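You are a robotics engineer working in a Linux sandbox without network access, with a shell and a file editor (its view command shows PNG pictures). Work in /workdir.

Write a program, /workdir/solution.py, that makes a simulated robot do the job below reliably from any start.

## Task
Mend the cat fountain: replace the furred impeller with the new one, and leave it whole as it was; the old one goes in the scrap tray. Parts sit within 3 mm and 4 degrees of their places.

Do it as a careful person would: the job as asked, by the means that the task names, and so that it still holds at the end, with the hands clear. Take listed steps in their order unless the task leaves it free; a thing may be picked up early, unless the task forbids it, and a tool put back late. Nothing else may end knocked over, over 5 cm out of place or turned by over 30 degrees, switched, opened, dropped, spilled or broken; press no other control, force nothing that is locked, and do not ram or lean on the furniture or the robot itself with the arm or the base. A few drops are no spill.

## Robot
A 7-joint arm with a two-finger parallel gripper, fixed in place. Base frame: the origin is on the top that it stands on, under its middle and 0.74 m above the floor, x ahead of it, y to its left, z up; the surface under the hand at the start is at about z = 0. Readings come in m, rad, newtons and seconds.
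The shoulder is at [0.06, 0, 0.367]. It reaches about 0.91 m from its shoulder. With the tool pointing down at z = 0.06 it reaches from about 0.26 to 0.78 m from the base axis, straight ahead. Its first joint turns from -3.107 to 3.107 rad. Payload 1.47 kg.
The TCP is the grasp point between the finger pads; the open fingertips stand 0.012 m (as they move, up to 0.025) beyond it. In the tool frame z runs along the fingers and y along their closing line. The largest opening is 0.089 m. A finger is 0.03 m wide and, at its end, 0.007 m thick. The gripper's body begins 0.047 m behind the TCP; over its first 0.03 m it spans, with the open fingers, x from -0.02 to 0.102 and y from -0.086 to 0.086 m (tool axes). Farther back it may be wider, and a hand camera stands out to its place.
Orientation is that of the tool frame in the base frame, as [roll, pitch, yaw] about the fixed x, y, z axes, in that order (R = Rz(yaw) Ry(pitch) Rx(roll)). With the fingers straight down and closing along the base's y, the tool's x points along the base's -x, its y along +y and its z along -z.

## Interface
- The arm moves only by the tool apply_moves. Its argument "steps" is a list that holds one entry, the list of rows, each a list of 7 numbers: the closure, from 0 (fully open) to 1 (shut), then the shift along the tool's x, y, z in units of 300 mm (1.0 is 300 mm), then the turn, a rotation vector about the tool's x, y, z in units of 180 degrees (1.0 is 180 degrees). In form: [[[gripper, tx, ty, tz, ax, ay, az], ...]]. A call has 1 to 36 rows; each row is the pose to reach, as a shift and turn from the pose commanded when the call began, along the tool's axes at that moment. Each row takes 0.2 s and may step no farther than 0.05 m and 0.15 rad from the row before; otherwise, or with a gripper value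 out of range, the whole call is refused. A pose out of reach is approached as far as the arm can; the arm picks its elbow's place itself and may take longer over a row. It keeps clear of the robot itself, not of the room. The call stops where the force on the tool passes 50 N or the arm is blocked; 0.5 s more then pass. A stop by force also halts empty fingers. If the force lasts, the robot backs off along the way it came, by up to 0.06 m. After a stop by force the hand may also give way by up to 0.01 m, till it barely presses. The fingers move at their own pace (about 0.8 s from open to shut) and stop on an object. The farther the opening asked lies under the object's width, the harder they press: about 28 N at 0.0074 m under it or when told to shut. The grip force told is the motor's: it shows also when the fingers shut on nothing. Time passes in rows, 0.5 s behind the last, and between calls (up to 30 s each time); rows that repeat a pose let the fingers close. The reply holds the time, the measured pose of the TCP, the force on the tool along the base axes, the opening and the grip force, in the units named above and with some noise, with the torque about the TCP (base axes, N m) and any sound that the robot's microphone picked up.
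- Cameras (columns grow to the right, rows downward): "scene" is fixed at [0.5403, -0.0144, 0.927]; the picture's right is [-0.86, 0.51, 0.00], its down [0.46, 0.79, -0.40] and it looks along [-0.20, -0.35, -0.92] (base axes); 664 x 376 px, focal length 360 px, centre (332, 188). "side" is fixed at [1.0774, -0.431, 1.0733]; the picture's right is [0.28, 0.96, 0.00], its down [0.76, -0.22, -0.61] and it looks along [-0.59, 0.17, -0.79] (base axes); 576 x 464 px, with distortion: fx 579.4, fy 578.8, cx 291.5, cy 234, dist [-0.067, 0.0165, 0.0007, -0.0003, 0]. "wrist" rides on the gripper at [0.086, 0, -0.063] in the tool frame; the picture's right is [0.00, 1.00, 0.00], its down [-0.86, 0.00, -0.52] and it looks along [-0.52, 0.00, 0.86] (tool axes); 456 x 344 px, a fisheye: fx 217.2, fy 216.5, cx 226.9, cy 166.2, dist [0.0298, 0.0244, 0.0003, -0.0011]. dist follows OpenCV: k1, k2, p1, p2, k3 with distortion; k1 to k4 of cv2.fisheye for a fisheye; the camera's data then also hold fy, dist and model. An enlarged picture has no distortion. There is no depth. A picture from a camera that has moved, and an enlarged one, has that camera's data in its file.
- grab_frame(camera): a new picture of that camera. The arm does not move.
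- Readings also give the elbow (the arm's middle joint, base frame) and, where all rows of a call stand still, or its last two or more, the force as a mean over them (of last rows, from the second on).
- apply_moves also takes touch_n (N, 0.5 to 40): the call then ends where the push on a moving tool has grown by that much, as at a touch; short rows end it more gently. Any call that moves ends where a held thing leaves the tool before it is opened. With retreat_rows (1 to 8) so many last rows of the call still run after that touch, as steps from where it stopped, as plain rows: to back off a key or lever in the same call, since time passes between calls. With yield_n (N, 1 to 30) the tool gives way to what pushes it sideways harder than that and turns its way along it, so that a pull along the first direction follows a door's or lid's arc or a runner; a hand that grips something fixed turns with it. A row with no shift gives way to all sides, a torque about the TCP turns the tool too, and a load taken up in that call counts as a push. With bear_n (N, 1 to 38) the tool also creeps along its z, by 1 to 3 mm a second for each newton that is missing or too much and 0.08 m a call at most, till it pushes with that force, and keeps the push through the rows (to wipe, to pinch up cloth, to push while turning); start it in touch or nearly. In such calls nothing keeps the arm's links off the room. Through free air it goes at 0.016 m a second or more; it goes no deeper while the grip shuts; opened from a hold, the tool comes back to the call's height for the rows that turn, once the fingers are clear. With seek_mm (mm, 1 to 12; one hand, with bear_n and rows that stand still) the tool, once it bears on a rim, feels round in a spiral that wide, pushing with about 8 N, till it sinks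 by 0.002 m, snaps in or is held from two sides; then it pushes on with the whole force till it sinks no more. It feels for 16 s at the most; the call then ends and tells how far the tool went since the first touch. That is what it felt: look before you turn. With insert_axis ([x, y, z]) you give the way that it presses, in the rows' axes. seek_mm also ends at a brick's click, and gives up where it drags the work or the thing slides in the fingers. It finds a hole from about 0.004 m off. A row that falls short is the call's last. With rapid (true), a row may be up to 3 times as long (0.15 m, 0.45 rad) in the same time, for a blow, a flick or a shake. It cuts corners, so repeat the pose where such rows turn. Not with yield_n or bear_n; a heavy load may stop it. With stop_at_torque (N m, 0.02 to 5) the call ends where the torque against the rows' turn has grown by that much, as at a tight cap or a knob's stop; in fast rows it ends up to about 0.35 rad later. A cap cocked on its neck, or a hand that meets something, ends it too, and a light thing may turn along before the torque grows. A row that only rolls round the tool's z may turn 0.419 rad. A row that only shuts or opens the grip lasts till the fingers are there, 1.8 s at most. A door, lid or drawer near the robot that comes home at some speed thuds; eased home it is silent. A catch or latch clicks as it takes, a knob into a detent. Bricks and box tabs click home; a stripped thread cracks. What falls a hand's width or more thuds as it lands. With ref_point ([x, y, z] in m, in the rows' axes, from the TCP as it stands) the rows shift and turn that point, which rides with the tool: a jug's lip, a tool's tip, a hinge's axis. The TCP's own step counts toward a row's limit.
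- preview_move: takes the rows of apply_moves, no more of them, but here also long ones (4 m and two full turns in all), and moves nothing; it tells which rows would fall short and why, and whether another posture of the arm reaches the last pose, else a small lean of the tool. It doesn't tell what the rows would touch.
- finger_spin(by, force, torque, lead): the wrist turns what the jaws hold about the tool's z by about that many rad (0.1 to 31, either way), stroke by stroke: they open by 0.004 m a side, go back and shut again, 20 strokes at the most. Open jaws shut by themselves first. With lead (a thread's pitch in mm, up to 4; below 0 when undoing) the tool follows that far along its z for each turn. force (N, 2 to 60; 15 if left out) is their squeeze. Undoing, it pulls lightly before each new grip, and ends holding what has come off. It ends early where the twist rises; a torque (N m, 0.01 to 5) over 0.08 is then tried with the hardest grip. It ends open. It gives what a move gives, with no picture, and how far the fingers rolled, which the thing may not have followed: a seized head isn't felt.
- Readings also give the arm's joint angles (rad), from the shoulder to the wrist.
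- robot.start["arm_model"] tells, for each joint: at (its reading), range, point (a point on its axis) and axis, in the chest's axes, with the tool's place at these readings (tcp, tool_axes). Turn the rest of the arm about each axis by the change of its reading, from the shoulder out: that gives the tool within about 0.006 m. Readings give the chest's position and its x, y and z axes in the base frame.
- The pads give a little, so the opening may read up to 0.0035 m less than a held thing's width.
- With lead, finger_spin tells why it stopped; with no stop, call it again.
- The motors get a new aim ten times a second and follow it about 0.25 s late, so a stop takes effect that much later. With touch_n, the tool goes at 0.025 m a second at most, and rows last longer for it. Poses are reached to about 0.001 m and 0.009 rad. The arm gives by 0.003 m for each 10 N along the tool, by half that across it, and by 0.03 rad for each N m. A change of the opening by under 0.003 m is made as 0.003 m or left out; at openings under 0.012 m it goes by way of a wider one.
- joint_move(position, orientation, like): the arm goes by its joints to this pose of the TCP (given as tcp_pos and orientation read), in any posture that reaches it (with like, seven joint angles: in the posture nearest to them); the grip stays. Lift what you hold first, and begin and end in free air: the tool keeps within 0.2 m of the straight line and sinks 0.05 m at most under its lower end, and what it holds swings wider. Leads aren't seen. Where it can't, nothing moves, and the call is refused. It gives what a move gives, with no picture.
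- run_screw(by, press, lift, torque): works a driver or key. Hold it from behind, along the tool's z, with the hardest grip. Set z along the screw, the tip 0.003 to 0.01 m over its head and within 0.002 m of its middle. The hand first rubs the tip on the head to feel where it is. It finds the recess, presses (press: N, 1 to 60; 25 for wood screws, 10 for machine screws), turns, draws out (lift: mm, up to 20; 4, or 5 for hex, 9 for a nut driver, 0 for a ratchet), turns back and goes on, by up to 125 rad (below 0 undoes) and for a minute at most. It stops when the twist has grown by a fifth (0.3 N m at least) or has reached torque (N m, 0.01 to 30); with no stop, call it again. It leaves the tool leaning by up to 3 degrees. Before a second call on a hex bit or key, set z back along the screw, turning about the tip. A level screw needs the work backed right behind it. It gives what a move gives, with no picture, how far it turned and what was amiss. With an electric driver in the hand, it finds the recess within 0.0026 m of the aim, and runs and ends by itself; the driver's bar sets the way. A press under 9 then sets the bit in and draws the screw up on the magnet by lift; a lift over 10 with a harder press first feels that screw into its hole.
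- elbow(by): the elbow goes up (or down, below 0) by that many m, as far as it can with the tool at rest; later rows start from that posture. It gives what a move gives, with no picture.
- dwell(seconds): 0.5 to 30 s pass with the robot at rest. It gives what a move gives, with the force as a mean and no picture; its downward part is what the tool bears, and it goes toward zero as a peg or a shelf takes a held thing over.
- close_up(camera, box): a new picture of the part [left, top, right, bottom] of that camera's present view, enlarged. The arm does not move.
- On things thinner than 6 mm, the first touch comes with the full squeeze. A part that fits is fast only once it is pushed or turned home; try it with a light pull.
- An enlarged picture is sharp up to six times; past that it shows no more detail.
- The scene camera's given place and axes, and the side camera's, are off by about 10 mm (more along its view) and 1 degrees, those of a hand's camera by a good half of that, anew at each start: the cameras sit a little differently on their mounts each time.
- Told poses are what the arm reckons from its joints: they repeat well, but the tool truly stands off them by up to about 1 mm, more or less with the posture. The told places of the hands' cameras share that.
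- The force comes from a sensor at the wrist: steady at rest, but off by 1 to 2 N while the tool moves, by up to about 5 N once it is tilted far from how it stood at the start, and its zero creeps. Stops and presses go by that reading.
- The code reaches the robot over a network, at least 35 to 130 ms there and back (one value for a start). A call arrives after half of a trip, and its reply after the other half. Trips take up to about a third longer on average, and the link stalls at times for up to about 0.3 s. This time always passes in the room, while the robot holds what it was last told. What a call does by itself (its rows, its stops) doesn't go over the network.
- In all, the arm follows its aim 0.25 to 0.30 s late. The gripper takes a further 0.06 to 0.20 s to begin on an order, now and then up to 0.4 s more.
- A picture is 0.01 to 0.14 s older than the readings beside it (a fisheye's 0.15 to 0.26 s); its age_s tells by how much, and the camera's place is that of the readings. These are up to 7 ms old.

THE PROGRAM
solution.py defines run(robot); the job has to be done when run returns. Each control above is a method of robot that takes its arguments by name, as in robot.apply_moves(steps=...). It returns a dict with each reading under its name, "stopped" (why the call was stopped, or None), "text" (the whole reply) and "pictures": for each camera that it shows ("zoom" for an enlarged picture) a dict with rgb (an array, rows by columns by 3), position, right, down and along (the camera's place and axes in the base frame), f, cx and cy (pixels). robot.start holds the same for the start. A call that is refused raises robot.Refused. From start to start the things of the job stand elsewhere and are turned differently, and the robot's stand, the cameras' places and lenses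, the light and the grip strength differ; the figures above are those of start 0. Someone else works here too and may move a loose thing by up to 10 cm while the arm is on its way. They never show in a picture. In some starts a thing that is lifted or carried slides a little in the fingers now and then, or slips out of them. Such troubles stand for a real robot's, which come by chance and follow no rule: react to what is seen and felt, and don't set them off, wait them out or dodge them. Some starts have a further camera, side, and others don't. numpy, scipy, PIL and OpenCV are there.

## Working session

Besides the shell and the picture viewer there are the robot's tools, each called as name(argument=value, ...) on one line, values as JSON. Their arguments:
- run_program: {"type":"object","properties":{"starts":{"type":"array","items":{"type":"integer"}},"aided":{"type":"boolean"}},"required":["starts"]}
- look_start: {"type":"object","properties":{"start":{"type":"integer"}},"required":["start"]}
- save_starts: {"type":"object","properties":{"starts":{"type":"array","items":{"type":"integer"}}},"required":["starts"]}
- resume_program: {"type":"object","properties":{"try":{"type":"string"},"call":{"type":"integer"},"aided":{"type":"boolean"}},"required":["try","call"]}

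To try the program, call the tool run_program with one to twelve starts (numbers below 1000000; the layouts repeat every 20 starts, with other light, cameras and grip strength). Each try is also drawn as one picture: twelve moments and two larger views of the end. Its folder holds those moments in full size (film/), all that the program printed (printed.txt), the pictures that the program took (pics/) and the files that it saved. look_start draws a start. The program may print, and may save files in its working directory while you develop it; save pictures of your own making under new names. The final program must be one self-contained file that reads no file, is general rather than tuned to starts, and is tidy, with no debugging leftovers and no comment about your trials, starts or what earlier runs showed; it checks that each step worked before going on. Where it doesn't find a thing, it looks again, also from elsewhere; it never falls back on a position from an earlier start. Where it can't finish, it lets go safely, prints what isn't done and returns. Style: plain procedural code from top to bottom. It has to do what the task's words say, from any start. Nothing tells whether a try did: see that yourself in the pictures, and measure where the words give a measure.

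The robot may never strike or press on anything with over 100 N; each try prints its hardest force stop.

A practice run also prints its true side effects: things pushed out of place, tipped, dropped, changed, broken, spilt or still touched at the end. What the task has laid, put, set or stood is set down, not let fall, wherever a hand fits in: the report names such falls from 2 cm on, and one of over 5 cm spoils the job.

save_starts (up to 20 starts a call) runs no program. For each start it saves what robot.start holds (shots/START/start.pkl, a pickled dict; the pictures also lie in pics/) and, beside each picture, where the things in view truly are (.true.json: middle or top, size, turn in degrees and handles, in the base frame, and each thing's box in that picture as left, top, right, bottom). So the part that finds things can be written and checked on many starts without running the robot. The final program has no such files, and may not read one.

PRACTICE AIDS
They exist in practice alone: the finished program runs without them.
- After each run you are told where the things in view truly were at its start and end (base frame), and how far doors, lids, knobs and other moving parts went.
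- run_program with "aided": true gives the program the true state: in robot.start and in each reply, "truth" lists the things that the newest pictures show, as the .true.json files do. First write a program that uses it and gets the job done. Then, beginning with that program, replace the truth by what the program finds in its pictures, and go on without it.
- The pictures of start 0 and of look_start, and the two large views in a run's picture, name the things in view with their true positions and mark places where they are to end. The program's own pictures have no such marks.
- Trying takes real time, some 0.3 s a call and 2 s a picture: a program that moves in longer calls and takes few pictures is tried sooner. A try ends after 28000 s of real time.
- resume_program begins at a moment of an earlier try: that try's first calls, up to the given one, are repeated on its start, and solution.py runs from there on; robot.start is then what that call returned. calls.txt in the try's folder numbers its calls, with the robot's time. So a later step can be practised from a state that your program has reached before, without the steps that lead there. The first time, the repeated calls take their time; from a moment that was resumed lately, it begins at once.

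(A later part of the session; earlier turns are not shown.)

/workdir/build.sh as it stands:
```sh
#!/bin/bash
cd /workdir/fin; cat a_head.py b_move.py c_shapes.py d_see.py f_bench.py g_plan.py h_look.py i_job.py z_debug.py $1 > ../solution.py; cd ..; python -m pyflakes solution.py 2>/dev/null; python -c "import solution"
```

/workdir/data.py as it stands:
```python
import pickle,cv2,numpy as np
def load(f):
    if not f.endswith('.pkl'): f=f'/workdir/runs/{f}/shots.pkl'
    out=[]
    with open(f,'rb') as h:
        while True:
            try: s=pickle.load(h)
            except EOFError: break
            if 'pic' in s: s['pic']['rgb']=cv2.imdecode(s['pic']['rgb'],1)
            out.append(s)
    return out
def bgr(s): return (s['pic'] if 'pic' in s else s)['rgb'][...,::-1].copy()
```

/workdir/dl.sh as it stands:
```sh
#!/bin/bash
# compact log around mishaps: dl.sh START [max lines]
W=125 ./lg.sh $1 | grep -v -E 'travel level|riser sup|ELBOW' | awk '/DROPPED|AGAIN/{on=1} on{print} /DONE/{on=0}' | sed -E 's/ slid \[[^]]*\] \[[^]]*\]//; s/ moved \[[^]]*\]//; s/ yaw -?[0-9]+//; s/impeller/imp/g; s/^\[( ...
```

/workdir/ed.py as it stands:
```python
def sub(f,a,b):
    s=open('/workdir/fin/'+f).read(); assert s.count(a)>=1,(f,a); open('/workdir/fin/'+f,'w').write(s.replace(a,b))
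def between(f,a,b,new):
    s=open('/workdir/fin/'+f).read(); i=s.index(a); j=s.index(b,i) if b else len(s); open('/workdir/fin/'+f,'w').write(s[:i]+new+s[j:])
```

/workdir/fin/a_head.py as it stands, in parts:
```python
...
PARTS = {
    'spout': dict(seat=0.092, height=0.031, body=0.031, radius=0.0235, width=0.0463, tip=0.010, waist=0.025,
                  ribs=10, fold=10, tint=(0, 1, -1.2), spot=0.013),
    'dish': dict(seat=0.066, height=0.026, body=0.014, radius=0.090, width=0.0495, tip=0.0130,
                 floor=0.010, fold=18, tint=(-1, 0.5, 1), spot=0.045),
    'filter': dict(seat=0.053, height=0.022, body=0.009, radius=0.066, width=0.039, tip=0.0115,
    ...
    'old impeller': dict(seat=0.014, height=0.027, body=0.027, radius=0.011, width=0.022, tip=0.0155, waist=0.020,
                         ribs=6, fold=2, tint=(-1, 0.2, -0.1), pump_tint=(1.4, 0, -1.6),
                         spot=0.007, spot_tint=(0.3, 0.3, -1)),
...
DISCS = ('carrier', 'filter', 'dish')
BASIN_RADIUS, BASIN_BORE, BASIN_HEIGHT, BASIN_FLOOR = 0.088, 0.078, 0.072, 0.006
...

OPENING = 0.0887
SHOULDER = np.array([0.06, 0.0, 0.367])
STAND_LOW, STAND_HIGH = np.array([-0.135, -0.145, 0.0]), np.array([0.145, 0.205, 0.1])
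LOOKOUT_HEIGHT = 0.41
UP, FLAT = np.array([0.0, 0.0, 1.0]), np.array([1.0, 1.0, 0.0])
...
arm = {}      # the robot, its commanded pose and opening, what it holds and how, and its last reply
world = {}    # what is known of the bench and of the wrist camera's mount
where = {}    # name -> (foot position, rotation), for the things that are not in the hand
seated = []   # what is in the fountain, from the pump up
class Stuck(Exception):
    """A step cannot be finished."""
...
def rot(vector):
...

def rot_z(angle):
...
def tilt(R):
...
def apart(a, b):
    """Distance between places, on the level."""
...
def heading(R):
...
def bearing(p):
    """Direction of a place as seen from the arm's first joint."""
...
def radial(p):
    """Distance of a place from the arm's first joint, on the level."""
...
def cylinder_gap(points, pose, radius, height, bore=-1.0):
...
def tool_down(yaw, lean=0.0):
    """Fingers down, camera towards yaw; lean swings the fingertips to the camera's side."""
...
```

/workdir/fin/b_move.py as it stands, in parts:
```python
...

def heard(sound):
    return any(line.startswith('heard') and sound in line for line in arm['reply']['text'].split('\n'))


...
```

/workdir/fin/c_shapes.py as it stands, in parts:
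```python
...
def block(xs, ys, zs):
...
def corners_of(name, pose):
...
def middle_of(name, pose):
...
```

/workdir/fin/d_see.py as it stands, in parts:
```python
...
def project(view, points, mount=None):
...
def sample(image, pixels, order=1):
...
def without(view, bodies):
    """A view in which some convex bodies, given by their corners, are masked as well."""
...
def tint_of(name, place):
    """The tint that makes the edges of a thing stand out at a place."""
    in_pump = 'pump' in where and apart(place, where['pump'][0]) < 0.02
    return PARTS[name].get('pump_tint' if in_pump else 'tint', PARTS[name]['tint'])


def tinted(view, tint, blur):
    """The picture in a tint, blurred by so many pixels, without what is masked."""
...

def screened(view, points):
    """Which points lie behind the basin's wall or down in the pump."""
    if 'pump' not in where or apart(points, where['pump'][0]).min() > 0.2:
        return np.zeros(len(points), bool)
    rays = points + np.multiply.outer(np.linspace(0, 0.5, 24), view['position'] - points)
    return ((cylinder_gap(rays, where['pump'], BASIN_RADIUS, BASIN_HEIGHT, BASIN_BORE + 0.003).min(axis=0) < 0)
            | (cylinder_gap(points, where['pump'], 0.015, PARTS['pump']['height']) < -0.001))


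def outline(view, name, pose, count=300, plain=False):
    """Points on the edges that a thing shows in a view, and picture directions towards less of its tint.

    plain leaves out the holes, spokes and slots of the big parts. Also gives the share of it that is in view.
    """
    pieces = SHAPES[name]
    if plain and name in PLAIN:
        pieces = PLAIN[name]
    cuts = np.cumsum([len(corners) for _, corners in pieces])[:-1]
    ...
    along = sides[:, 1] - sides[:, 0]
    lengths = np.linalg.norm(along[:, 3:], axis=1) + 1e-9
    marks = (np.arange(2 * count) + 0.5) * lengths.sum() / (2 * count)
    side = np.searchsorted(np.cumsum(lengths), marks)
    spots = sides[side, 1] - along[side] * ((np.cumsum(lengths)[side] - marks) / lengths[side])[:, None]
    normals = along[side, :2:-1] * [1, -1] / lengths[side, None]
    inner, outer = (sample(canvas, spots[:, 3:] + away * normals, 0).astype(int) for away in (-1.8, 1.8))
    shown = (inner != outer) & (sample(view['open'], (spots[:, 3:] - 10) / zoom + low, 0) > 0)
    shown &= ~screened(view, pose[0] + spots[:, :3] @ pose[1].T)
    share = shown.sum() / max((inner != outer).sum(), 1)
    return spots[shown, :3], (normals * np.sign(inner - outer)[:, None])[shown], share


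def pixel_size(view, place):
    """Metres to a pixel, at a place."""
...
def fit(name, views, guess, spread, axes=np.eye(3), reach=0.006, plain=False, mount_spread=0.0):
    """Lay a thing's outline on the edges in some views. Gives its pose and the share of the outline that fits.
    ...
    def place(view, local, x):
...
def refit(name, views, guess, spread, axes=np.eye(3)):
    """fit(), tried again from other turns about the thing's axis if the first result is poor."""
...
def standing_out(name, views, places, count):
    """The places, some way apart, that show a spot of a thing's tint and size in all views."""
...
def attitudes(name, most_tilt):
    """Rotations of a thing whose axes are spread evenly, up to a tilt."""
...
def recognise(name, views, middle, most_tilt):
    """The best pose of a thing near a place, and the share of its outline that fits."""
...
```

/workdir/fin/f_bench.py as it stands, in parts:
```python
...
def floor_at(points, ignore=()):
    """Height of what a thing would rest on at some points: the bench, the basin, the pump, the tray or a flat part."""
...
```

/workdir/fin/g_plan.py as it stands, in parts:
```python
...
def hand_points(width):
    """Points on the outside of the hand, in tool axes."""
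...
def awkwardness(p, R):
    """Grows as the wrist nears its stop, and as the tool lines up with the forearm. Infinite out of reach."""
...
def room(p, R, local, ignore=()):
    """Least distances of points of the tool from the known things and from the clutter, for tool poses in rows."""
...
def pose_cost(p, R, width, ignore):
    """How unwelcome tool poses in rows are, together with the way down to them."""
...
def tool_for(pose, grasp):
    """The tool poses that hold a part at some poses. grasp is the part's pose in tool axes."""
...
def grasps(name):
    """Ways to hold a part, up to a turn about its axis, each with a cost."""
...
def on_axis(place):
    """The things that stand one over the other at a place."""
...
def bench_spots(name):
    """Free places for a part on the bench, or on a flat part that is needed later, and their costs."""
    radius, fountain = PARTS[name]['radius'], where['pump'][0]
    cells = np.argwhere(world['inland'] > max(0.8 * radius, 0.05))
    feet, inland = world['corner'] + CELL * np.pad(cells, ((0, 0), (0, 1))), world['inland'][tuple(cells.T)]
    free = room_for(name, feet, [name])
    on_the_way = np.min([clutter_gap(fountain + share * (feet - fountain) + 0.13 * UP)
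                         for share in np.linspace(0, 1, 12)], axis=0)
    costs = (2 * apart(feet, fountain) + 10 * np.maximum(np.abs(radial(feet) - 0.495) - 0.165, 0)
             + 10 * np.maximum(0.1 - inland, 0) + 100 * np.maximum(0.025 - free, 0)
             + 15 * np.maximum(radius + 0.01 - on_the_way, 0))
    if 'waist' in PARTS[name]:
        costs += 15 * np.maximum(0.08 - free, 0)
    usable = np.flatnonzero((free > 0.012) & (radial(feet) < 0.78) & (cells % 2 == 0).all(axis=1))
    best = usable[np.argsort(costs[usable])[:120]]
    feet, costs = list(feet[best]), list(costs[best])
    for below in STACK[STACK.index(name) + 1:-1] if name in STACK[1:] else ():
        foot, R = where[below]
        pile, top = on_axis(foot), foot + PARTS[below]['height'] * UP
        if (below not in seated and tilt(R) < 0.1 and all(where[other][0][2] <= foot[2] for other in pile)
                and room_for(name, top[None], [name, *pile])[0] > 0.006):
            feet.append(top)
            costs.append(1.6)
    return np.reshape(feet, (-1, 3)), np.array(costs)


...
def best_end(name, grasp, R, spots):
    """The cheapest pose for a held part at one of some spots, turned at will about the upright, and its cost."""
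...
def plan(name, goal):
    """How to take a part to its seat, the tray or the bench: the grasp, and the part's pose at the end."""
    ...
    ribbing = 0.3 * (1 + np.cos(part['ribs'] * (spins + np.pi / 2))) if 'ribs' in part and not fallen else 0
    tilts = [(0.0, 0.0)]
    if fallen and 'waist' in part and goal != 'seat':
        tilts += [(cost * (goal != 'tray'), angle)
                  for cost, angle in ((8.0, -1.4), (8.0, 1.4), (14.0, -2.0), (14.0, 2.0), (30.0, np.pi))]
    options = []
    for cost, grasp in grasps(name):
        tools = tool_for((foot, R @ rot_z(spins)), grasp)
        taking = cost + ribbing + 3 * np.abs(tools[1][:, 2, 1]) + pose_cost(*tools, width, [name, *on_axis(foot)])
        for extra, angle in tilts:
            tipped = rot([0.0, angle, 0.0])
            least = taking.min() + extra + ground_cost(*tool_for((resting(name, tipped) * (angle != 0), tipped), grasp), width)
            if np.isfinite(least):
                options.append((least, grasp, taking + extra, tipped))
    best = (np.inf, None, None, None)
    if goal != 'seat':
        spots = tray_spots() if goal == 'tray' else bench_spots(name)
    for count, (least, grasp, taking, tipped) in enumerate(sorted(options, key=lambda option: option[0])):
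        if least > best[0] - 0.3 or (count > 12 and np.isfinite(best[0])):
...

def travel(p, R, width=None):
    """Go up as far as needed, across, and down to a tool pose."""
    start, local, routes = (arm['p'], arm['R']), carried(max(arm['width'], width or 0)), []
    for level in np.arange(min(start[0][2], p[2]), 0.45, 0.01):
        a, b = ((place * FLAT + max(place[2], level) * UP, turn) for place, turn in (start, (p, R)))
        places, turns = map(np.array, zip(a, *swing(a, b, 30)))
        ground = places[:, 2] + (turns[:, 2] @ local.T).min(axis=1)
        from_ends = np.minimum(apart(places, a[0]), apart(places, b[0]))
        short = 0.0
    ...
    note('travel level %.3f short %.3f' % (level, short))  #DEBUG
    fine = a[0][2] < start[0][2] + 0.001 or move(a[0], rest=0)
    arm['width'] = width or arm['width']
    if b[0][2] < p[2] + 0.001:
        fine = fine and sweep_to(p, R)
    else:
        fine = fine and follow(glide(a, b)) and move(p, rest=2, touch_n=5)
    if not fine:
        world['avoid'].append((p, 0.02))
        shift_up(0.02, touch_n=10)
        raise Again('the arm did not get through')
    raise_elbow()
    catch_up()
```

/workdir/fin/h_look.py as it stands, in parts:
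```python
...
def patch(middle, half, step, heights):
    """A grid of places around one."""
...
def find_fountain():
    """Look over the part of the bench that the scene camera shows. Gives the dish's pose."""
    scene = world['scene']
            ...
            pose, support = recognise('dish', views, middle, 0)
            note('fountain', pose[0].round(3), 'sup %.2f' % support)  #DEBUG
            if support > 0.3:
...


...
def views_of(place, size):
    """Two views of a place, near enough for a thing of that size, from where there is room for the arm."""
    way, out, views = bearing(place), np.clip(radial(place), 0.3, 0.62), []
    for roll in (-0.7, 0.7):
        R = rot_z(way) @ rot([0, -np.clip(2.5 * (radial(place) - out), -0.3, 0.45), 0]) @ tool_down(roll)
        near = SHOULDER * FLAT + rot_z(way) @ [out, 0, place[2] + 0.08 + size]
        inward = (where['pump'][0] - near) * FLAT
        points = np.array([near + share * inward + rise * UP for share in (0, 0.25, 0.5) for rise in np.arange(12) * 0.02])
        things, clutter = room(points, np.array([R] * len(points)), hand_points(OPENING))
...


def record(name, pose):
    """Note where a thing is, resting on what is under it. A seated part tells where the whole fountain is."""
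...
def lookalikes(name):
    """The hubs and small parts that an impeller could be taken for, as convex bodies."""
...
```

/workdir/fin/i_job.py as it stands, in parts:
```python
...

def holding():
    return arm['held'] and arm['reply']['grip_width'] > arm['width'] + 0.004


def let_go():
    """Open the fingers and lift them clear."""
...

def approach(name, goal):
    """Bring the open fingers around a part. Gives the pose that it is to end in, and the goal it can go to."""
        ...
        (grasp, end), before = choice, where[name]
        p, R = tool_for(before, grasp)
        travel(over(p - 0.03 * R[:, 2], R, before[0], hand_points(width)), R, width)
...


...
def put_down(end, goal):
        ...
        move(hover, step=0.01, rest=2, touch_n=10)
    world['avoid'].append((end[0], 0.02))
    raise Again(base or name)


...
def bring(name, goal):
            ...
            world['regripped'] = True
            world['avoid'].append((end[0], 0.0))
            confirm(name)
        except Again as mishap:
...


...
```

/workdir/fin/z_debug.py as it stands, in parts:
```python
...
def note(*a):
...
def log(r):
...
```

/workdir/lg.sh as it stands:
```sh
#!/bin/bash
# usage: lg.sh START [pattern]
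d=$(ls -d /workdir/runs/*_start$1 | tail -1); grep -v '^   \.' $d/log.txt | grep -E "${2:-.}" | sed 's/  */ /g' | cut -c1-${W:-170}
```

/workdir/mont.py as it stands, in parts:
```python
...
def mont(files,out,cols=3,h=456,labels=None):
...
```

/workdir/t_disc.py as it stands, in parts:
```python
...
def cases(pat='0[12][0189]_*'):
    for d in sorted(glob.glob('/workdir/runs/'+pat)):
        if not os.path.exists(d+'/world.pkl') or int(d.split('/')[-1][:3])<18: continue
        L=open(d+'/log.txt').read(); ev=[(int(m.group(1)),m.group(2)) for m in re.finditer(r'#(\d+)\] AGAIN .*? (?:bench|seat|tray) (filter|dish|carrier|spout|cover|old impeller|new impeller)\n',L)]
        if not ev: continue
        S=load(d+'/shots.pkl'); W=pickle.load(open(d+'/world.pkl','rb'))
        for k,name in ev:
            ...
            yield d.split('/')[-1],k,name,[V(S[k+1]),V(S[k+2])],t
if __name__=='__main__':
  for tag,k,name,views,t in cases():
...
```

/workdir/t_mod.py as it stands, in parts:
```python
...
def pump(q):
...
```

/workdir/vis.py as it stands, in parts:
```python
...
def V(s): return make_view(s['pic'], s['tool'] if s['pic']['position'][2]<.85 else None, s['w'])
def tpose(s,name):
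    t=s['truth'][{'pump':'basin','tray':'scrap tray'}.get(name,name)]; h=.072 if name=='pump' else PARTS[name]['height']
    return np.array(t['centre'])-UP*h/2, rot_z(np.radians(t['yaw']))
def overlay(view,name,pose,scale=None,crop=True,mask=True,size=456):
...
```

```bash
cd /workdir && for s in 212 214 216 218; do echo "== $s"; ./dl.sh $s 100 | tail -n 19 | head -12; done; echo == 217; ./dl.sh 217 400 | grep -E 'DROPPED|AGAIN|DONE|plan' | cut -c1-100 | head -30; d=$(ls -d runs/*_start211 | tail -1); grep -B3 'left the tool' $d/log.txt runs/022_start217/log.txt -h | cut -c1-130
```

```text
== 212
[184 #30] confirm filter sup 0.74 ERR [0.9 0.6 0.4] tilt 0/0
[198 #31] in hand filter sup 0.92 ERR [1.4 1.2 -0.1] tilt 0/0
[202 #31] SET filter bench -0.0003
[205 #32] confirm filter sup 0.93 ERR [0.1 1.2 -0.1] tilt 0/0
[205 #32] DONE filter bench ERR [0.1 1.1 0.0] tilt 0/0
[354 #51] DROPPED cover [ 0.312 -0.547 0.159] carry back
[355 #51] AGAIN cover seat cover
[368 #55] search cover [ 0.317 -0.552 0.044] best 0.31 ERR [43.7 9.1 -26.9] tilt 31/70
[377 #57] search cover [ 0.312 -0.567 0.092] best 0.36 ERR [35.0 12.8 -21.1] tilt 23/70
[387 #59] search cover [ 0.277 -0.567 0.044] best 0.36 ERR [35.0 12.8 -21.1] tilt 23/70
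[397 #61] search cover [ 0.277 -0.342 0.104] best 0.36 ERR [35.0 12.8 -21.1] tilt 23/70
[428 #69] search cover [ 0.317 -0.542 0.044] best 0.35 ERR [38.5 14.3 -31.4] tilt 25/70
== 214
[426 #52] search old imp [0.243 0.419 0.062] best 0.26 ERR? [71.9 -254.6 33.2] tilt 8/90
[454 #54] search old imp [0.348 0.354 0.05 ] best 0.30 ERR? [202.1 -322.5 10.7] tilt 10/90
[481 #56] search old imp [0.233 0.419 0.038] best 0.36 ERR? [52.9 -276.2 -10.9] tilt 169/90
[503 #58] search old imp [0.358 0.344 0.014] best 0.62 ERR? [172.6 -327.8 5.9] tilt 157/90
[503 #58] plan old imp tray cost 10.24 lean 3.01 [0.17 0.661 0.032] tilt 3.1
[522 #59] confirm old imp sup 0.44 ERR? [172.8 -327.3 5.1] tilt 156/90
[522 #59] AGAIN old imp tray old imp
[554 #63] search old imp [0.246 0.416 0.062] best 0.34 ERR? [56.4 -255.4 6.2] tilt 54/90
[581 #65] search old imp [0.236 0.421 0.038] best 0.36 ERR? [52.0 -271.7 -4.5] tilt 132/90
[610 #67] search old imp [0.346 0.351 0.038] best 0.36 ERR? [52.0 -271.7 -4.5] tilt 132/90
[629 #69] search old imp [0.256 0.576 0.11 ] best 0.36 ERR? [52.0 -271.7 -4.5] tilt 132/90
[664 #77] search old imp [0.161 0.706 0.014] best 0.27 ERR [-14.8 21.0 8.6] tilt 170/90
== 216
[175 #27] DROPPED filter [ 0.558 -0.499 0.166] carry 
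[177 #27] AGAIN filter bench filter
[191 #31] search filter [ 0.562 -0.502 0.03 ] best 0.84 ERR [-0.3 0.6 -0.2] tilt 11/11
== 218
[318 #44] DROPPED old imp [ 0.392 -0.287 0.267] carry 
[319 #44] AGAIN old imp tray old imp
[331 #48] search old imp [ 0.395 -0.269 0.014] best 0.49 ERR [-0.6 -0.0 2.4] tilt 85/76
[344 #50] search old imp [ 0.405 -0.279 0.038] best 0.54 ERR [-0.7 -0.0 1.1] tilt 68/76
[363 #52] search old imp [ 0.18 -0.229 0.062] best 0.54 ERR [-0.7 -0.0 1.1] tilt 68/76
[379 #54] search old imp [ 0.205 -0.239 0.086] best 0.54 ERR [-0.7 -0.0 1.1] tilt 68/76
== 217
[132 #21] DROPPED dish [ 0.274 -0.33 0.36 ] carry 
[134 #21] AGAIN dish bench dish
[230 #33] plan dish bench cost 10.53 lean 0.40 [ 0.338 -0.073 0. ] tilt 0.0
[264 #35] AGAIN dish bench dish
[325 #43] DONE dish bench ERR [-2.0 1.0 -2.0] tilt 0/175
[376 #49] AGAIN carrier bench carrier
[389 #53] plan carrier bench cost 3.79 lean 0.20 [ 0.298 -0.193 0. ] tilt 0.0
[431 #57] DONE carrier bench ERR [-1.5 0.1 -0.0] tilt 0/0
[553 #70] AGAIN cover seat cover
[566 #74] plan cover seat cost 0.01 lean 0.00 [ 0.216 -0.593 0.019] tilt 0.0
[604 #78] DONE cover seat ERR [-0.9 0.0 -0.5] tilt 0/0
[679 #84] DROPPED filter [ 0.165 -0.487 0.155] carry back
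[681 #84] AGAIN filter seat filter
[693 #88] plan filter seat cost 0.61 lean 0.00 [ 0.218 -0.595 0.053] tilt 0.0
[722 #92] DONE filter seat ERR [-0.8 1.5 0.0] tilt 0/0
[740 #93] AGAIN dish seat dish
[824 #105] plan dish seat cost 4.99 lean 0.00 [ 0.217 -0.594 0.066] tilt 0.0
[847 #106] AGAIN dish seat dish
[935 #118] plan dish seat cost 5.02 lean 0.00 [ 0.217 -0.594 0.066] tilt 0.0
[958 #119] AGAIN dish seat dish
[1013 #127] plan dish seat cost 5.09 lean 0.00 [ 0.217 -0.594 0.066] tilt 0.0
[1035 #128] AGAIN dish seat dish
[1119 #140] plan dish seat cost 5.97 lean 0.00 [ 0.217 -0.594 0.066] tilt 0.0
[1151 #142] AGAIN dish seat dish
[1236 #154] plan dish seat cost 5.29 lean 0.00 [ 0.217 -0.594 0.066] tilt 0.0
[1263 #155] AGAIN dish seat dish
[1340 #167] plan dish seat cost 5.34 lean 0.00 [ 0.217 -0.594 0.066] tilt 0.0
[1363 #168] AGAIN dish seat dish
[1446 #180] plan dish seat cost 5.20 lean 0.00 [ 0.217 -0.594 0.066] tilt 0.0
[1469 #181] AGAIN dish seat dish
   . 486.8 [0.5083, -0.5472, 0.0355] F [-0.12, 0.37, 0.51] w 0.0387 28.2 q [-0.8, 1.3, -0.3, 0.8, 0.3, 1.1, -0.1] 
   . 488.2 [0.5086, -0.5469, 0.0503] F [0.0, 0.5, 0.2] w 0.0387 27.8 q [-0.8, 1.3, -0.3, 0.8, 0.3, 1.1, -0.1] 
[488.2 #68] travel level 0.150 short 0.000
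   . 489.9 [0.5084, -0.5476, 0.1505] F [-0.5, 0.6, 0.9] w 0.0265 0.1 q [-0.8, 1.1, -0.3, 0.8, 0.3, 1.2, -0.1] stopped in row 4: th
--
   . 370.0 [0.2178, -0.592, 0.0853] F [0.25, 0.53, -0.04] w 0.0273 28.5 q [-1.4, 0.8, 0.2, 1.6, -0.2, 0.8, 0.1] 
   . 373.9 [0.2173, -0.5919, 0.1558] F [-0.4, 0.2, -1.0] w 0.0273 28.2 q [-1.4, 0.7, 0.2, 1.6, -0.1, 0.9, 0.1] 
[373.9 #49] travel level 0.219 short 0.000
   . 375.2 [0.2174, -0.5924, 0.2196] F [-0.3, 0.0, 0.0] w 0.0151 0.1 q [-1.5, 0.6, 0.2, 1.5, -0.1, 1.0, 0.1] stopped in row 3: the
```

```bash
cd /workdir && ./dl.sh 214 12 | cut -c1-110; ./dl.sh 214 100 | tail -7;  python sh.py 212 340 52 53 58 59 && cp v1.png v2.png; python sh.py 214 340 49 50 76 77; python - <<'E'
import cv2,numpy as np
a,b=cv2.imread('v2.png'),cv2.imread('v1.png'); w=max(a.shape[1],b.shape[1]); p=lambda x:np.pad(x,((0,0),(0,w-x.shape[1]),(0,0)))
cv2.imwrite('v1.png',np.vstack([p(a),p(b)]))
E
```

```text
[304 #37] DROPPED old imp [0.245 0.537 0.285] carry 
[305 #37] AGAIN old imp tray old imp
[331 #41] search old imp [0.34 0.362 0.014] best 0.59 ERR [174.9 -325.3 15.2] tilt 16/90
[346 #43] search old imp [0.335 0.382 0.038] best 0.59 ERR [174.9 -325.3 15.2] tilt 16/90
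[358 #45] search old imp [0.33 0.402 0.062] best 0.59 ERR [174.9 -325.3 15.2] tilt 16/90
[371 #47] search old imp [0.325 0.422 0.086] best 0.59 ERR [174.9 -325.3 15.2] tilt 16/90
[371 #47] plan old imp tray cost 2.60 lean 0.20 [0.18 0.661 0.004] tilt 0.0
[393 #48] confirm old imp sup 0.43 ERR [173.6 -323.7 12.0] tilt 17/90
[393 #48] AGAIN old imp tray old imp
[426 #52] search old imp [0.243 0.419 0.062] best 0.26 ERR? [71.9 -254.6 33.2] tilt 8/90
[454 #54] search old imp [0.348 0.354 0.05 ] best 0.30 ERR? [202.1 -322.5 10.7] tilt 10/90
[481 #56] search old imp [0.233 0.419 0.038] best 0.36 ERR? [52.9 -276.2 -10.9] tilt 169/90
[676 #79] search old imp [0.211 0.696 0.026] best 0.28 ERR [36.4 22.4 2.2] tilt 154/90
[686 #81] search old imp [0.151 0.626 0.014] best 0.30 ERR [-17.0 -61.6 6.2] tilt 150/90
[698 #83] search old imp [0.156 0.651 0.026] best 0.30 ERR [-17.0 -61.6 6.2] tilt 150/90
[733 #91] search old imp [0.201 0.706 0.014] best 0.27 ERR [38.0 23.9 4.3] tilt 31/90
[746 #93] search old imp [0.161 0.706 0.014] best 0.31 ERR [-13.9 20.2 9.2] tilt 30/90
[757 #95] search old imp [0.211 0.686 0.038] best 0.31 ERR [-13.9 20.2 9.2] tilt 30/90
[768 #97] search old imp [0.151 0.621 0.014] best 0.31 ERR [-13.9 20.2 9.2] tilt 30/90
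```

View /workdir/v1.png

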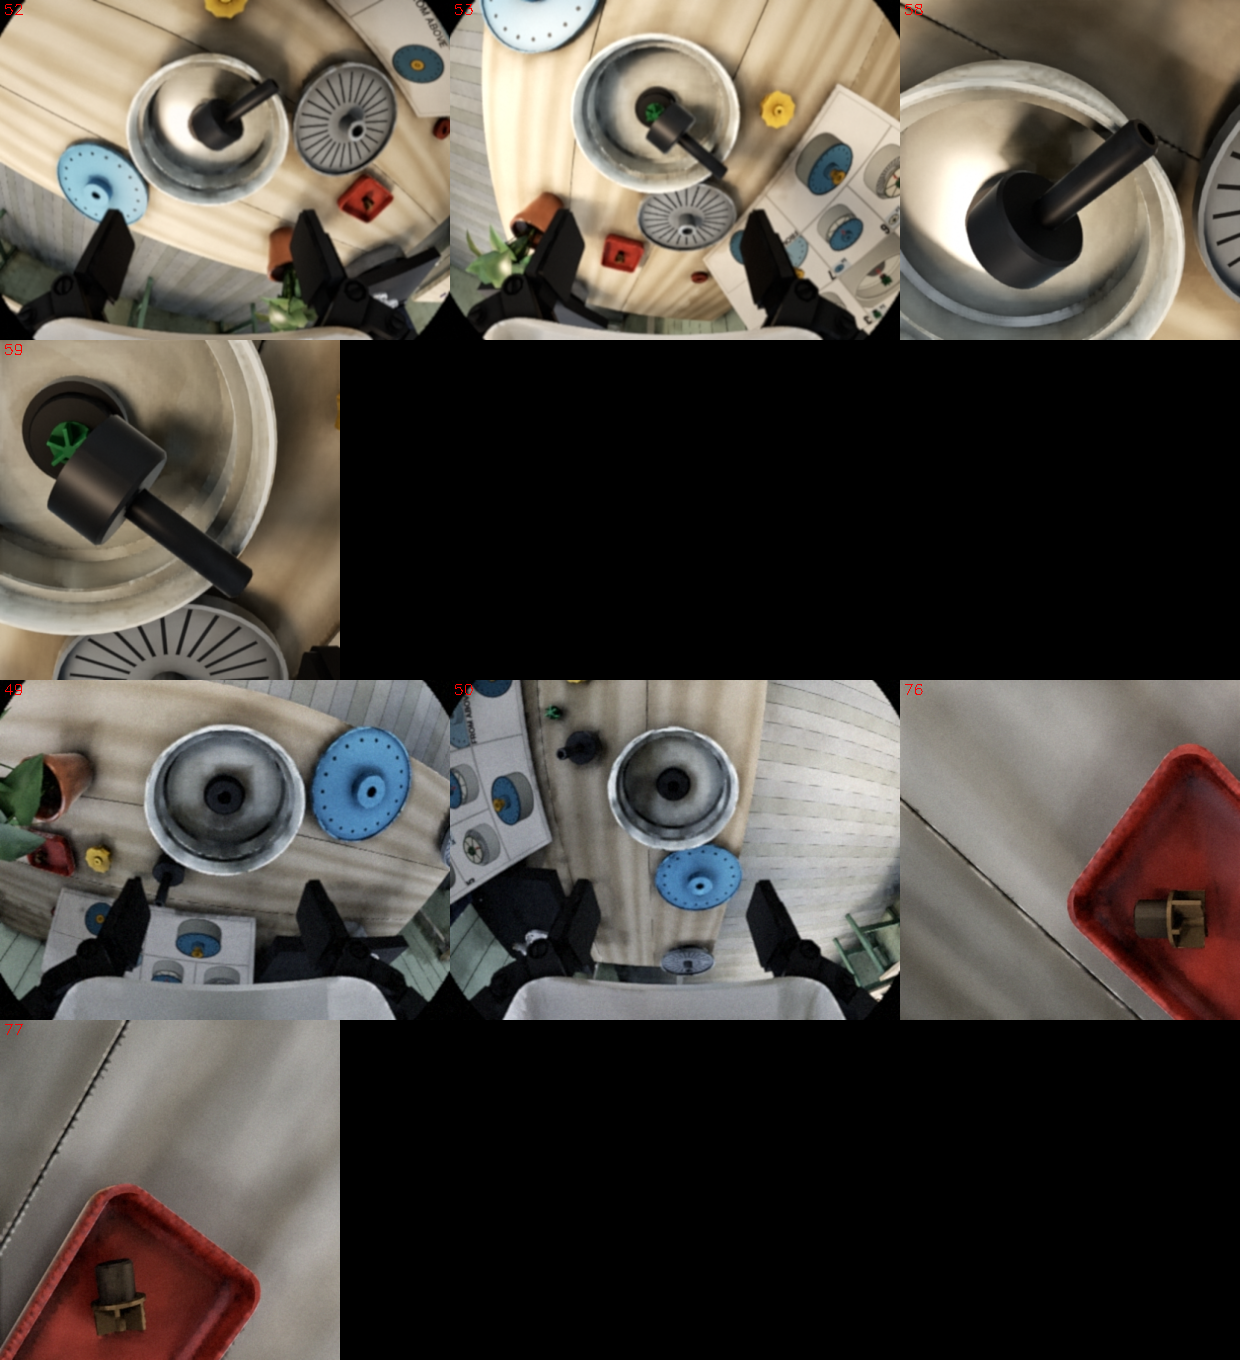

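```bash
cd /workdir && cat > t_rec.py <<'E'
import os,sys,glob,re,time; os.environ['VIS']='a_head c_shapes d_see f_bench g_plan h_look'
from vis import *
import vis
from multiprocessing import Pool
from collections import Counter
def collect():
    out=[]
    for d in sorted(glob.glob('/workdir/runs/0[12]*')):
        if not os.path.exists(d+'/world.pkl') or int(d.split('/')[-1][:3])<18: continue
        L=open(d+'/log.txt').read(); ev=[(int(m.group(1)),m.group(2),np.array(m.group(3).split(),float)) for m in re.finditer(r'#(\d+)\] search (spout|cover|old impeller|new impeller|tray|pump) \[([^]]*)\]',L)]
        if not ev: continue
        S=load(d+'/shots.pkl'); n=Counter()
        for k,name,m in ev:
            key={'pump':'basin','tray':'scrap tray'}.get(name,name)
            if key not in S[k]['seen']+S[k-1]['seen']: continue
            t=S[k]['truth'][key]; c=np.array(t['centre'])
            if name=='pump': c[2]=.0135
            if apart(c,m)>.04 or abs(c[2]-m[2])>.04: continue
            if k<18 and int(d.split('/')[-1][:3])!=22: continue
            n[name,t.get('tilt')]+=1
            if n[name,t.get('tilt')]<=3: out.append((d.split('/')[-1],k,name,m,c,t.get('tilt',0),S[k-1:k+1]))
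    return out
def old(name,close,middle,most):
    around=patch(middle,0.02,0.002,[PARTS[name]['height']/2] if not most else middle[2]+np.arange(-12,13)*0.003)
    sp=standing_out(name,close,around[around[:,2]>0.004],1)
    return recognise(name,close,sp[0],most) if sp else (None,0)
def one(c):
    tag,k,name,m,tr,tl,S=c; where.clear(); where.update(S[0]['where']); world['mount']=S[0]['mount']; seated[:]=['pump']
    close=[without(V(s),lookalikes(name)) for s in S]; most=0 if name in('tray','pump') else np.pi; t=time.time()
    pose,sup=(old if os.environ.get('OLD') else recognise)(name,close,m,most)
    err=np.linalg.norm(middle_of(name,pose)-tr) if pose else 1; dt=abs(np.degrees(tilt(pose[1]))-tl) if pose else 0
    ok=err<.007 and dt<15 and sup>.45
    if not ok: print(tag,k,name,'tilt',tl,'off',np.round((m-tr)*1000),'sup %.2f err %.0f dt %.0f'%(sup,err*1000,dt),flush=True)
    return name,ok,time.time()-t,sup
if __name__=='__main__':
    if not os.path.exists('rec.pkl'): pickle.dump(collect(),open('rec.pkl','wb'))
    C=[c for c in pickle.load(open('rec.pkl','rb')) if c[2] in (sys.argv[1:] or [c[2]])]
    with Pool(2) as P: R=P.map(one,C,1)
    for n in sorted({r[0] for r in R}): X=np.array([r[1:] for r in R if r[0]==n]); print(n,int(X[:,0].sum()),'/',len(X),'%.1fs'%X[:,1].mean(),'sup %.2f'%X[:,2].mean())
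E
time OLD=1 python t_rec.py
```

```text
021_start201 54 old impeller tilt 180 off [-2. -6. 12.] sup 0.30 err 62 dt 63
021_start201 95 new impeller tilt 0 off [-5. -1. -4.] sup 0.35 err 67 dt 137
021_start204 82 new impeller tilt 0 off [-4.  3.  8.] sup 0.15 err 14 dt 4
021_start206 41 spout tilt 0 off [ 1.  1. 12.] sup 0.87 err 20 dt 179
021_start208 106 new impeller tilt 0 off [-1. -1. -4.] sup 0.43 err 44 dt 151
022_start212 55 cover tilt 70 off [ 34.  12. -24.] sup 0.30 err 48 dt 45
022_start212 57 cover tilt 70 off [29. -3. 24.] sup 0.36 err 44 dt 48
022_start212 59 cover tilt 70 off [ -6.  -3. -24.] sup 0.33 err 65 dt 75
022_start214 77 old impeller tilt 90 off [-7. 27. -1.] sup 0.29 err 26 dt 74
022_start214 83 old impeller tilt 90 off [-12. -28.  11.] sup 0.28 err 63 dt 79
022_start214 93 old impeller tilt 90 off [-7. 27. -1.] sup 0.31 err 27 dt 61
022_start218 12 tray tilt 0 off [-8.  5.  0.] sup 0.86 err 7 dt 0
022_start218 48 old impeller tilt 76 off [-1. -2. -2.] sup 0.38 err 3 dt 30
cover 5 / 8 2.4s sup 0.59
new impeller 24 / 27 3.2s sup 0.66
old impeller 2 / 7 4.9s sup 0.39
pump 1 / 1 0.3s sup 0.88
spout 12 / 13 2.5s sup 0.83
tray 9 / 10 0.7s sup 0.87
real	1m42.463s
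user	3m8.882s
sys	0m0.973s
```

```bash
cd /workdir && python - <<'E'
from ed import *
between('d_see.py',"def recognise(name, views, middle, most_tilt):",None,'''def rough_poses(name, views, middle, turns, step, shifts):
    """For each rotation, the pose among some shifts from a place whose outline fits best. The best come first."""
    scored = []
    for R in turns:
        foot = middle - R[:, 2] * PARTS[name]['height'] / 2
        feet = foot + shifts[shifts[:, 2] >= min(-0.008 - corners_of(name, (foot, R))[:, 2].min(), shifts[:, 2].max())]
        score = np.zeros(len(feet))
        for view in views:
            local, normals, shown = outline(view, name, (foot, R), 40, plain=True)
            blur = 0.7 * step / pixel_size(view, middle)
            pixels, image = project(view, local @ R.T + feet[:, None]), tinted(view, tint_of(name, middle), blur)
            inner, outer = (sample(image, pixels + away * normals, 0) for away in (-blur, blur))
            score += shown * np.tanh((inner - outer) / 0.25).sum(axis=1) / max(len(local), 1)
        scored.append((score.max(), (feet[score.argmax()], R)))
    return [pose for _, pose in sorted(scored, key=lambda result: -result[0])]


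def afloat(name, pose):
    """How far a thing is over the floor under its middle."""
    lowest = pose[0][2] if tilt(pose[1]) < 0.1 else corners_of(name, pose)[:, 2].min()
    return lowest - floor_at(middle_of(name, pose), [name])


def recognise(name, views, middle, most_tilt):
    """The best pose of a thing near a place, and the share of its outline that fits."""
    step, turns = PARTS[name]['radius'] / 16 + 0.002, attitudes(name, most_tilt)
    near, wide = np.arange(-3, 4) * step, np.arange(-6, 7) * step
    if name in DISCS and most_tilt:
        shifts = block(wide, wide, np.arange(0.01, 0.115, step) - middle[2])
    else:
        shifts = block(near, near, near if most_tilt else [0.0])
    if name not in DISCS:
        far = 1.8 * block(wide, wide, wide if most_tilt else [0.0])
        middle = middle_of(name, rough_poses(name, views, middle, turns[::3], 1.8 * step, far)[0])
    seeds = rough_poses(name, views, middle, turns, step, shifts)
    best_by_tilt = {round(tilt(seed[1]), 2): seed for seed in seeds[:5:-1]}
    spread = [0.02, 0.02, 0.02, 0.3, 0.3, 0.3] if most_tilt else [0.02, 0.02, 0.002, 0.005, 0.005, 0.3]
    best = (None, -1.0)
    for seed in [*seeds[:6], *best_by_tilt.values()]:
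        rough, _ = fit(name, views, seed, np.array(spread) * [1, 1, 1, 1, 1, name == 'tray'], seed[1], 2 * step, plain=True)
        pose, support = refit(name, views, rough, spread, rough[1])
        if most_tilt and abs(afloat(name, pose)) > 0.008:
            support *= 0.8
        best = max(best, (pose, support), key=lambda result: result[1])
        if best[1] > 0.85:
            break
    return best


''')
between('h_look.py',"    lowest = foot[2] if level","def lookalikes",'''    gap = afloat(name, pose)
    if abs(gap) < 0.008 and (level or name not in DISCS):
        where[name] = foot - gap * UP, rot_z(heading(R)) if level else R


''')
between('h_look.py',"            spot = [middle]\n","            note('search'","""            best = max(best, recognise(name, close, middle, most_tilt), key=lambda result: result[1])
""")
E
sed -i "s/where.update(S\[0\]\['where'\]);/where.update(S[0]['where']); [where.pop(o) for o in list(where) if o!=name and 'imp' in o and apart(where[o][0],tr)<.01];/" t_rec.py; time python t_rec.py
```

```text
021_start201 54 old impeller tilt 180 off [-2. -6. 12.] sup 0.09 err 31 dt 63
022_start212 55 cover tilt 70 off [ 34.  12. -24.] sup 0.23 err 60 dt 58
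022_start213 45 new impeller tilt 0 off [-1. -4. -4.] sup 0.38 err 2 dt 2
022_start213 47 new impeller tilt 0 off [ -6.   6. -28.] sup 0.43 err 1 dt 5
022_start218 12 tray tilt 0 off [-8.  5.  0.] sup 0.86 err 7 dt 0
022_start218 48 old impeller tilt 76 off [-1. -2. -2.] sup 0.61 err 37 dt 90
022_start218 50 old impeller tilt 76 off [  9. -12.  22.] sup 0.33 err 46 dt 72
cover 7 / 8 2.8s sup 0.65
new impeller 25 / 27 3.1s sup 0.71
old impeller 4 / 7 4.7s sup 0.52
pump 1 / 1 0.1s sup 0.88
spout 13 / 13 2.6s sup 0.82
tray 9 / 10 0.6s sup 0.87
real	1m30.782s
user	2m56.816s
sys	0m0.657s
```

```bash
cd /workdir && cat > t_rec2.py <<'E'
from t_rec import *
ims=[]; want=[tuple(a.split(':')) for a in sys.argv[1:]]
for c in pickle.load(open('rec.pkl','rb')):
    tag,k,name,m,tr,tl,S=c
    if (tag[-3:],str(k)) not in want: continue
    where.clear(); where.update(S[0]['where']); world['mount']=S[0]['mount']
    close=[without(V(s),lookalikes(name)) for s in S]; pose,sup=recognise(name,close,m,np.pi); print(tag,k,sup,middle_of(name,pose)-tr,tilt(pose[1]),pose[0])
    ims+=[overlay(v,name,pose,size=230,crop=False) for v in close]
mont(ims,'v1.png',6,230,[str(i) for i in range(len(ims))])
E
python t_rec2.py 201:54 213:45 218:48
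```

```text
021_start201 54 0.09362433059715931 [ 0.027482    0.01451657 -0.00230721] 2.043488386596285 [ 0.39744244 -0.27654822  0.01783914]
022_start213 45 0.38194864988327026 [0.00039244 0.00151094 0.00120171] 0.03304073533102386 [ 0.57913624 -0.29312403  0.02970908]
022_start218 48 0.6104746927350959 [ 0.02530335 -0.02637356  0.00322444] 2.896534037226681 [ 0.41864802 -0.29529102  0.0323211 ]
```

View /workdir/v1.png

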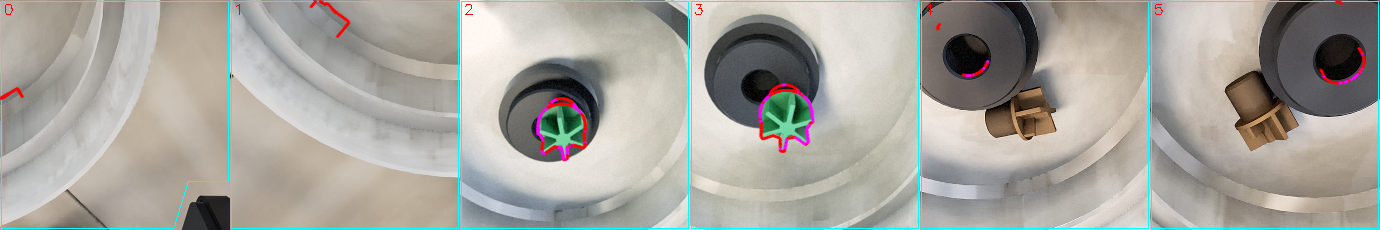

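```bash
cd /workdir && python - <<'E'
from ed import *
sub('d_see.py',"""        if most_tilt and abs(afloat(name, pose)) > 0.008:
            support *= 0.8
""","""        if 'waist' in PARTS[name]:
            support *= np.interp(afloat(name, pose), (-0.009, -0.005, 0.006, 0.01), (0.5, 1, 1, 0.88))
""")
sub('d_see.py',"""    in_pump = 'pump' in where and apart(place, where['pump'][0]) < 0.02
    return PARTS[name].get('pump_tint' if in_pump else 'tint', PARTS[name]['tint'])""","""    in_basin = 'pump' in where and apart(place, where['pump'][0]) < BASIN_BORE
    return PARTS[name].get('basin_tint' if in_basin else 'tint', PARTS[name]['tint'])""")
sub('a_head.py','pump_tint','basin_tint')
between('d_see.py',"def screened(view, points):","def outline(",'''def screened(eye, points):
    """Which points, seen from an eye, lie behind the basin's wall or down in the pump."""
    if 'pump' not in where:
        return np.zeros(len(points), bool)
    sight = (eye - points) / np.linalg.norm(eye - points, axis=-1, keepdims=True)
    rays = points + np.multiply.outer(np.arange(0, 0.12, 0.005), sight)
    return ((cylinder_gap(rays, where['pump'], BASIN_RADIUS, BASIN_HEIGHT, BASIN_BORE + 0.003).min(axis=0) < 0)
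            | (cylinder_gap(points, where['pump'], 0.015, PARTS['pump']['height']) < -0.001))


''')
sub('d_see.py',"screened(view, pose[0]","screened(view['position'], pose[0]")
sub('a_head.py',"OPENING = 0.0887\n","OPENING = 0.0887\nCAMERA = np.array([0.086, 0.0, -0.063])    # in tool axes\n")
sub('g_plan.py',"""pose_cost(*tools, width, [name, *on_axis(foot)])
""","""pose_cost(*tools, width, [name, *on_axis(foot)])
        taking += 10 * screened(tools[0] + tools[1] @ CAMERA, middle_of(name, (foot, R)))
""")
between('h_look.py',"    way, out, views = bearing(place), np.clip","        inward =",'''    way, out, views = bearing(place), np.clip(radial(place), 0.3, 0.62), []
    near = SHOULDER * FLAT + rot_z(way) @ [out, 0, place[2] + 0.08 + size]
    slant = rot_z(way) @ rot([0, -np.clip(2.5 * (radial(place) - out), -0.3, 0.45), 0])
    turns = [slant @ tool_down(roll) for roll in (-0.7, 0.7, -2.1, 2.1)]
    for R in sorted(turns, key=lambda turn: size < 0.05 and screened(near + turn @ CAMERA, place))[:2]:
''')
E
./build.sh; python t_rec.py 'old impeller' 'new impeller'
cat > t_bas.py <<'E'
import os,sys,glob; os.environ['VIS']='a_head c_shapes d_see f_bench g_plan h_look'
from vis import *
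import vis; vis.note=print
start,name,goal=sys.argv[1:4]
d=sorted(glob.glob(f'/workdir/runs/*_start{start}'))[-1]; S=load(d+'/shots.pkl'); world.update(pickle.load(open(d+'/world.pkl','rb')))
s=S[-1]; where.clear(); where.update(s['where']); world['mount']=s['mount']; seated[:]=[n for n in where if apart(where[n][0],where['pump'][0])<.003 and n!=name]; arm['held']=None
t=s['truth'][name]; c=np.array(t['centre']); print(t, c-where['pump'][0])
k=int(sys.argv[4]) if len(sys.argv)>4 else -1
pose,sup=recognise(name,[V(S[k-1]),V(S[k])],c,1.3 if name in DISCS else np.pi); record(name,pose); foot,R=where[name]; print(sup,foot,tilt(R),floor_at(foot,[name]))
print(plan(name,goal) is not None)
spins=np.arange(60)*np.pi/30+np.arctan2(R[2, 1], R[2, 0]); rows=[]
for cost,g in grasps(name):
    p,T=tool_for((foot,R@rot_z(spins)),g); w=PARTS[name]['width']+.02; ig=[name,*on_axis(foot)]
    th=np.minimum(*(room(p+r*UP,T,hand_points(w),ig)[0] for r in (0,.06))); low=p[...,2]+(T[...,2,:]@hand_points(w).T).min(-1)-floor_at(p,ig); aw=np.isfinite(awkwardness(p,T))
    k=np.argmax(np.minimum(th+.003,low-.0018)-~aw); rows.append((min(th[k]+.003,low[k]-.0018),round(tilt(-g[1]),2),th[k].round(4),low[k].round(4),aw[k]))
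for r in sorted(rows)[::-1][:5]: print(*r[1:])
E
python t_bas.py 216 filter bench; python t_bas.py 218 'old impeller' tray 48
```

```text
021_start201 54 old impeller tilt 180 off [-2. -6. 12.] sup 0.09 err 31 dt 63
022_start213 45 new impeller tilt 0 off [-1. -4. -4.] sup 0.42 err 2 dt 2
new impeller 26 / 27 3.3s sup 0.71
old impeller 6 / 7 5.2s sup 0.58
{'name': 'carbon filter', 'centre': [0.56, -0.499, 0.034], 'size': [0.132, 0.132, 0.022], 'yaw': 76.0, 'tilt': 11, 'foot_top_z': [0.007, 0.061]} [ 0.14310418 -0.06089201  0.034     ]
0.8202128112316132 [ 0.56144092 -0.49956781  0.02315058] 0.1942869967111422 0.01
False
0.1 0.0212 0.026 True
0.2 0.0212 0.0287 True
0.1 0.0204 0.0244 True
0.2 0.0203 0.0243 True
0.3 0.0203 0.0243 True
{'name': 'furred impeller', 'centre': [0.396, -0.267, 0.016], 'size': [0.022, 0.022, 0.027], 'yaw': 141.0, 'tilt': 76, 'foot_top_z': [-0.002, 0.035]} [-0.02329997  0.02677853  0.016     ]
0.6847496926784515 [ 0.40622243 -0.25986488  0.01374848] 1.37007768336819 0.006
False
1.31 -0.005 0.0001 True
1.31 -0.005 0.0001 True
1.18 -0.004 -0.0006 True
1.18 -0.004 -0.0006 True
1.31 -0.0055 -0.0003 True
```

```bash
cd /workdir && cat >> t_bas.py <<'E'
sp=bench_spots(name); print(len(sp[0]),sp[0][-3:],sp[1][-3:],world['avoid'])
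print([round(float(best_end(name,g,np.eye(3),sp)[0]),1) for c,g in grasps(name)[:11]])
print([round(float(pose_cost(*tool_for((foot,R@rot_z(spins)),g),w,[name,*on_axis(foot)]).min()),1) for c,g in grasps(name)[:11]])
E
python t_bas.py 216 filter bench | tail -6; ./lg.sh 216 'plan|DONE|DROP|search' | cut -c1-120
```

```text
0.1 0.0204 0.0244 True
0.2 0.0203 0.0243 True
0.3 0.0203 0.0243 True
0 [] [] [(array([ 0.59467524, -0.51337758,  0.08579977]), 0.02)]
[inf, inf, inf, inf, inf, inf, inf, inf, inf, inf, inf]
[0.5, 0.4, 0.4, 0.2, 0.0, 0.0, 0.0, 0.5, 0.6, 0.6, 0.6]
[58.2 #12] search tray [ 0.083 -0.328 0.011] best 0.91 ERR [1.0 0.8 -1.2] yaw -0 tilt 0/0
[68.1 #14] search new impeller [ 0.438 -0.598 0.014] best 0.60 ERR [-0.8 0.4 -2.6] yaw 2 tilt 1/0
[79.4 #16] search new impeller [ 0.438 -0.588 0.038] best 0.71 ERR [-0.3 0.8 0.4] yaw 3 tilt 1/0
[79.4 #16] plan spout bench cost 1.65 lean 0.00 [ 0.358 -0.578 0. ] tilt 0.0
[91.2 #17] plan spout bench cost 1.65 lean 0.00 [ 0.358 -0.578 0. ] tilt 0.0
[118.8 #21] DONE spout bench ERR [1.2 1.7 -0.5] yaw -0 tilt 0/0
[118.8 #21] plan dish bench cost 3.75 lean 0.20 [ 0.598 -0.518 0. ] tilt 0.0
[152.4 #25] DONE dish bench ERR [0.1 0.2 0.0] yaw -0 tilt 0/0
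[152.4 #25] plan filter bench cost 3.04 lean 0.20 [ 0.598 -0.517 0.026] tilt 0.0
[175.8 #27] DROPPED filter [ 0.558 -0.499 0.166] carry 
[191.3 #31] search filter [ 0.562 -0.502 0.03 ] best 0.84 ERR [-0.3 0.6 -0.2] yaw 1 tilt 11/11
```

```bash
cd /workdir && python - <<'E'
from ed import *
sub('g_plan.py',"""        world['avoid'].append((p, 0.02))
        shift_up""","""        shun(p)
        shift_up""")
sub('g_plan.py',"def travel(p, R, width=None):",'''def shun(place):
    """Keep parts off a place for the rest of this step, unless the trouble was only that the part slipped out."""
    if holding() or not arm['held']:
        world['avoid'].append((place, 0.02))


def travel(p, R, width=None):''')
sub('i_job.py',"    world['avoid'].append((end[0], 0.02))\n","    shun(end[0])\n")
sub('i_job.py',"""            world['avoid'].append((end[0], 0.0))
""","""            shun(end[0])
""")
sub('i_job.py',"""def holding():
    return arm['held'] and arm['reply']['grip_width'] > arm['width'] + 0.004


""","")
sub('b_move.py',"def heard(sound):","""def holding():
    return arm['held'] and arm['reply']['grip_width'] > arm['width'] + 0.004


def heard(sound):""")
between('i_job.py',"def approach(name, goal):","        p, R = tool_for(before, grasp)",'''def choose(name, goal):
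    """A grasp and an end pose for a part, and their goal: the bench, if it needs a new grip on the way to its own."""
    choice = plan(name, goal)
    if goal != 'bench' and (not choice or (goal == 'seat' and tilt(-choice[0][1]) > 0.35 and not world['regripped'])):
        detour = plan(name, 'bench')
        if detour:
            return *detour, 'bench'
    if choice:
        return *choice, goal
    if not world['avoid']:
        raise Stuck(f'there is no way to move the {name}')
    world['avoid'].clear()
    return choose(name, goal)


def approach(name, goal):
    """Bring the open fingers around a part. Gives the pose that it is to end in, and the goal it can go to."""
    width = PARTS[name]['width'] + 0.02
    for _ in range(4):
        (grasp, end, goal), before = choose(name, goal), where[name]
''')
E
./build.sh zz_drop.py; grep -n "regripped" fin/*.py
```

```text
fin/i_job.py:30:    if goal != 'bench' and (not choice or (goal == 'seat' and tilt(-choice[0][1]) > 0.35 and not world['regripped'])):
fin/i_job.py:227:    trouble, world['regripped'] = None, False
fin/i_job.py:242:            world['regripped'] = True
```

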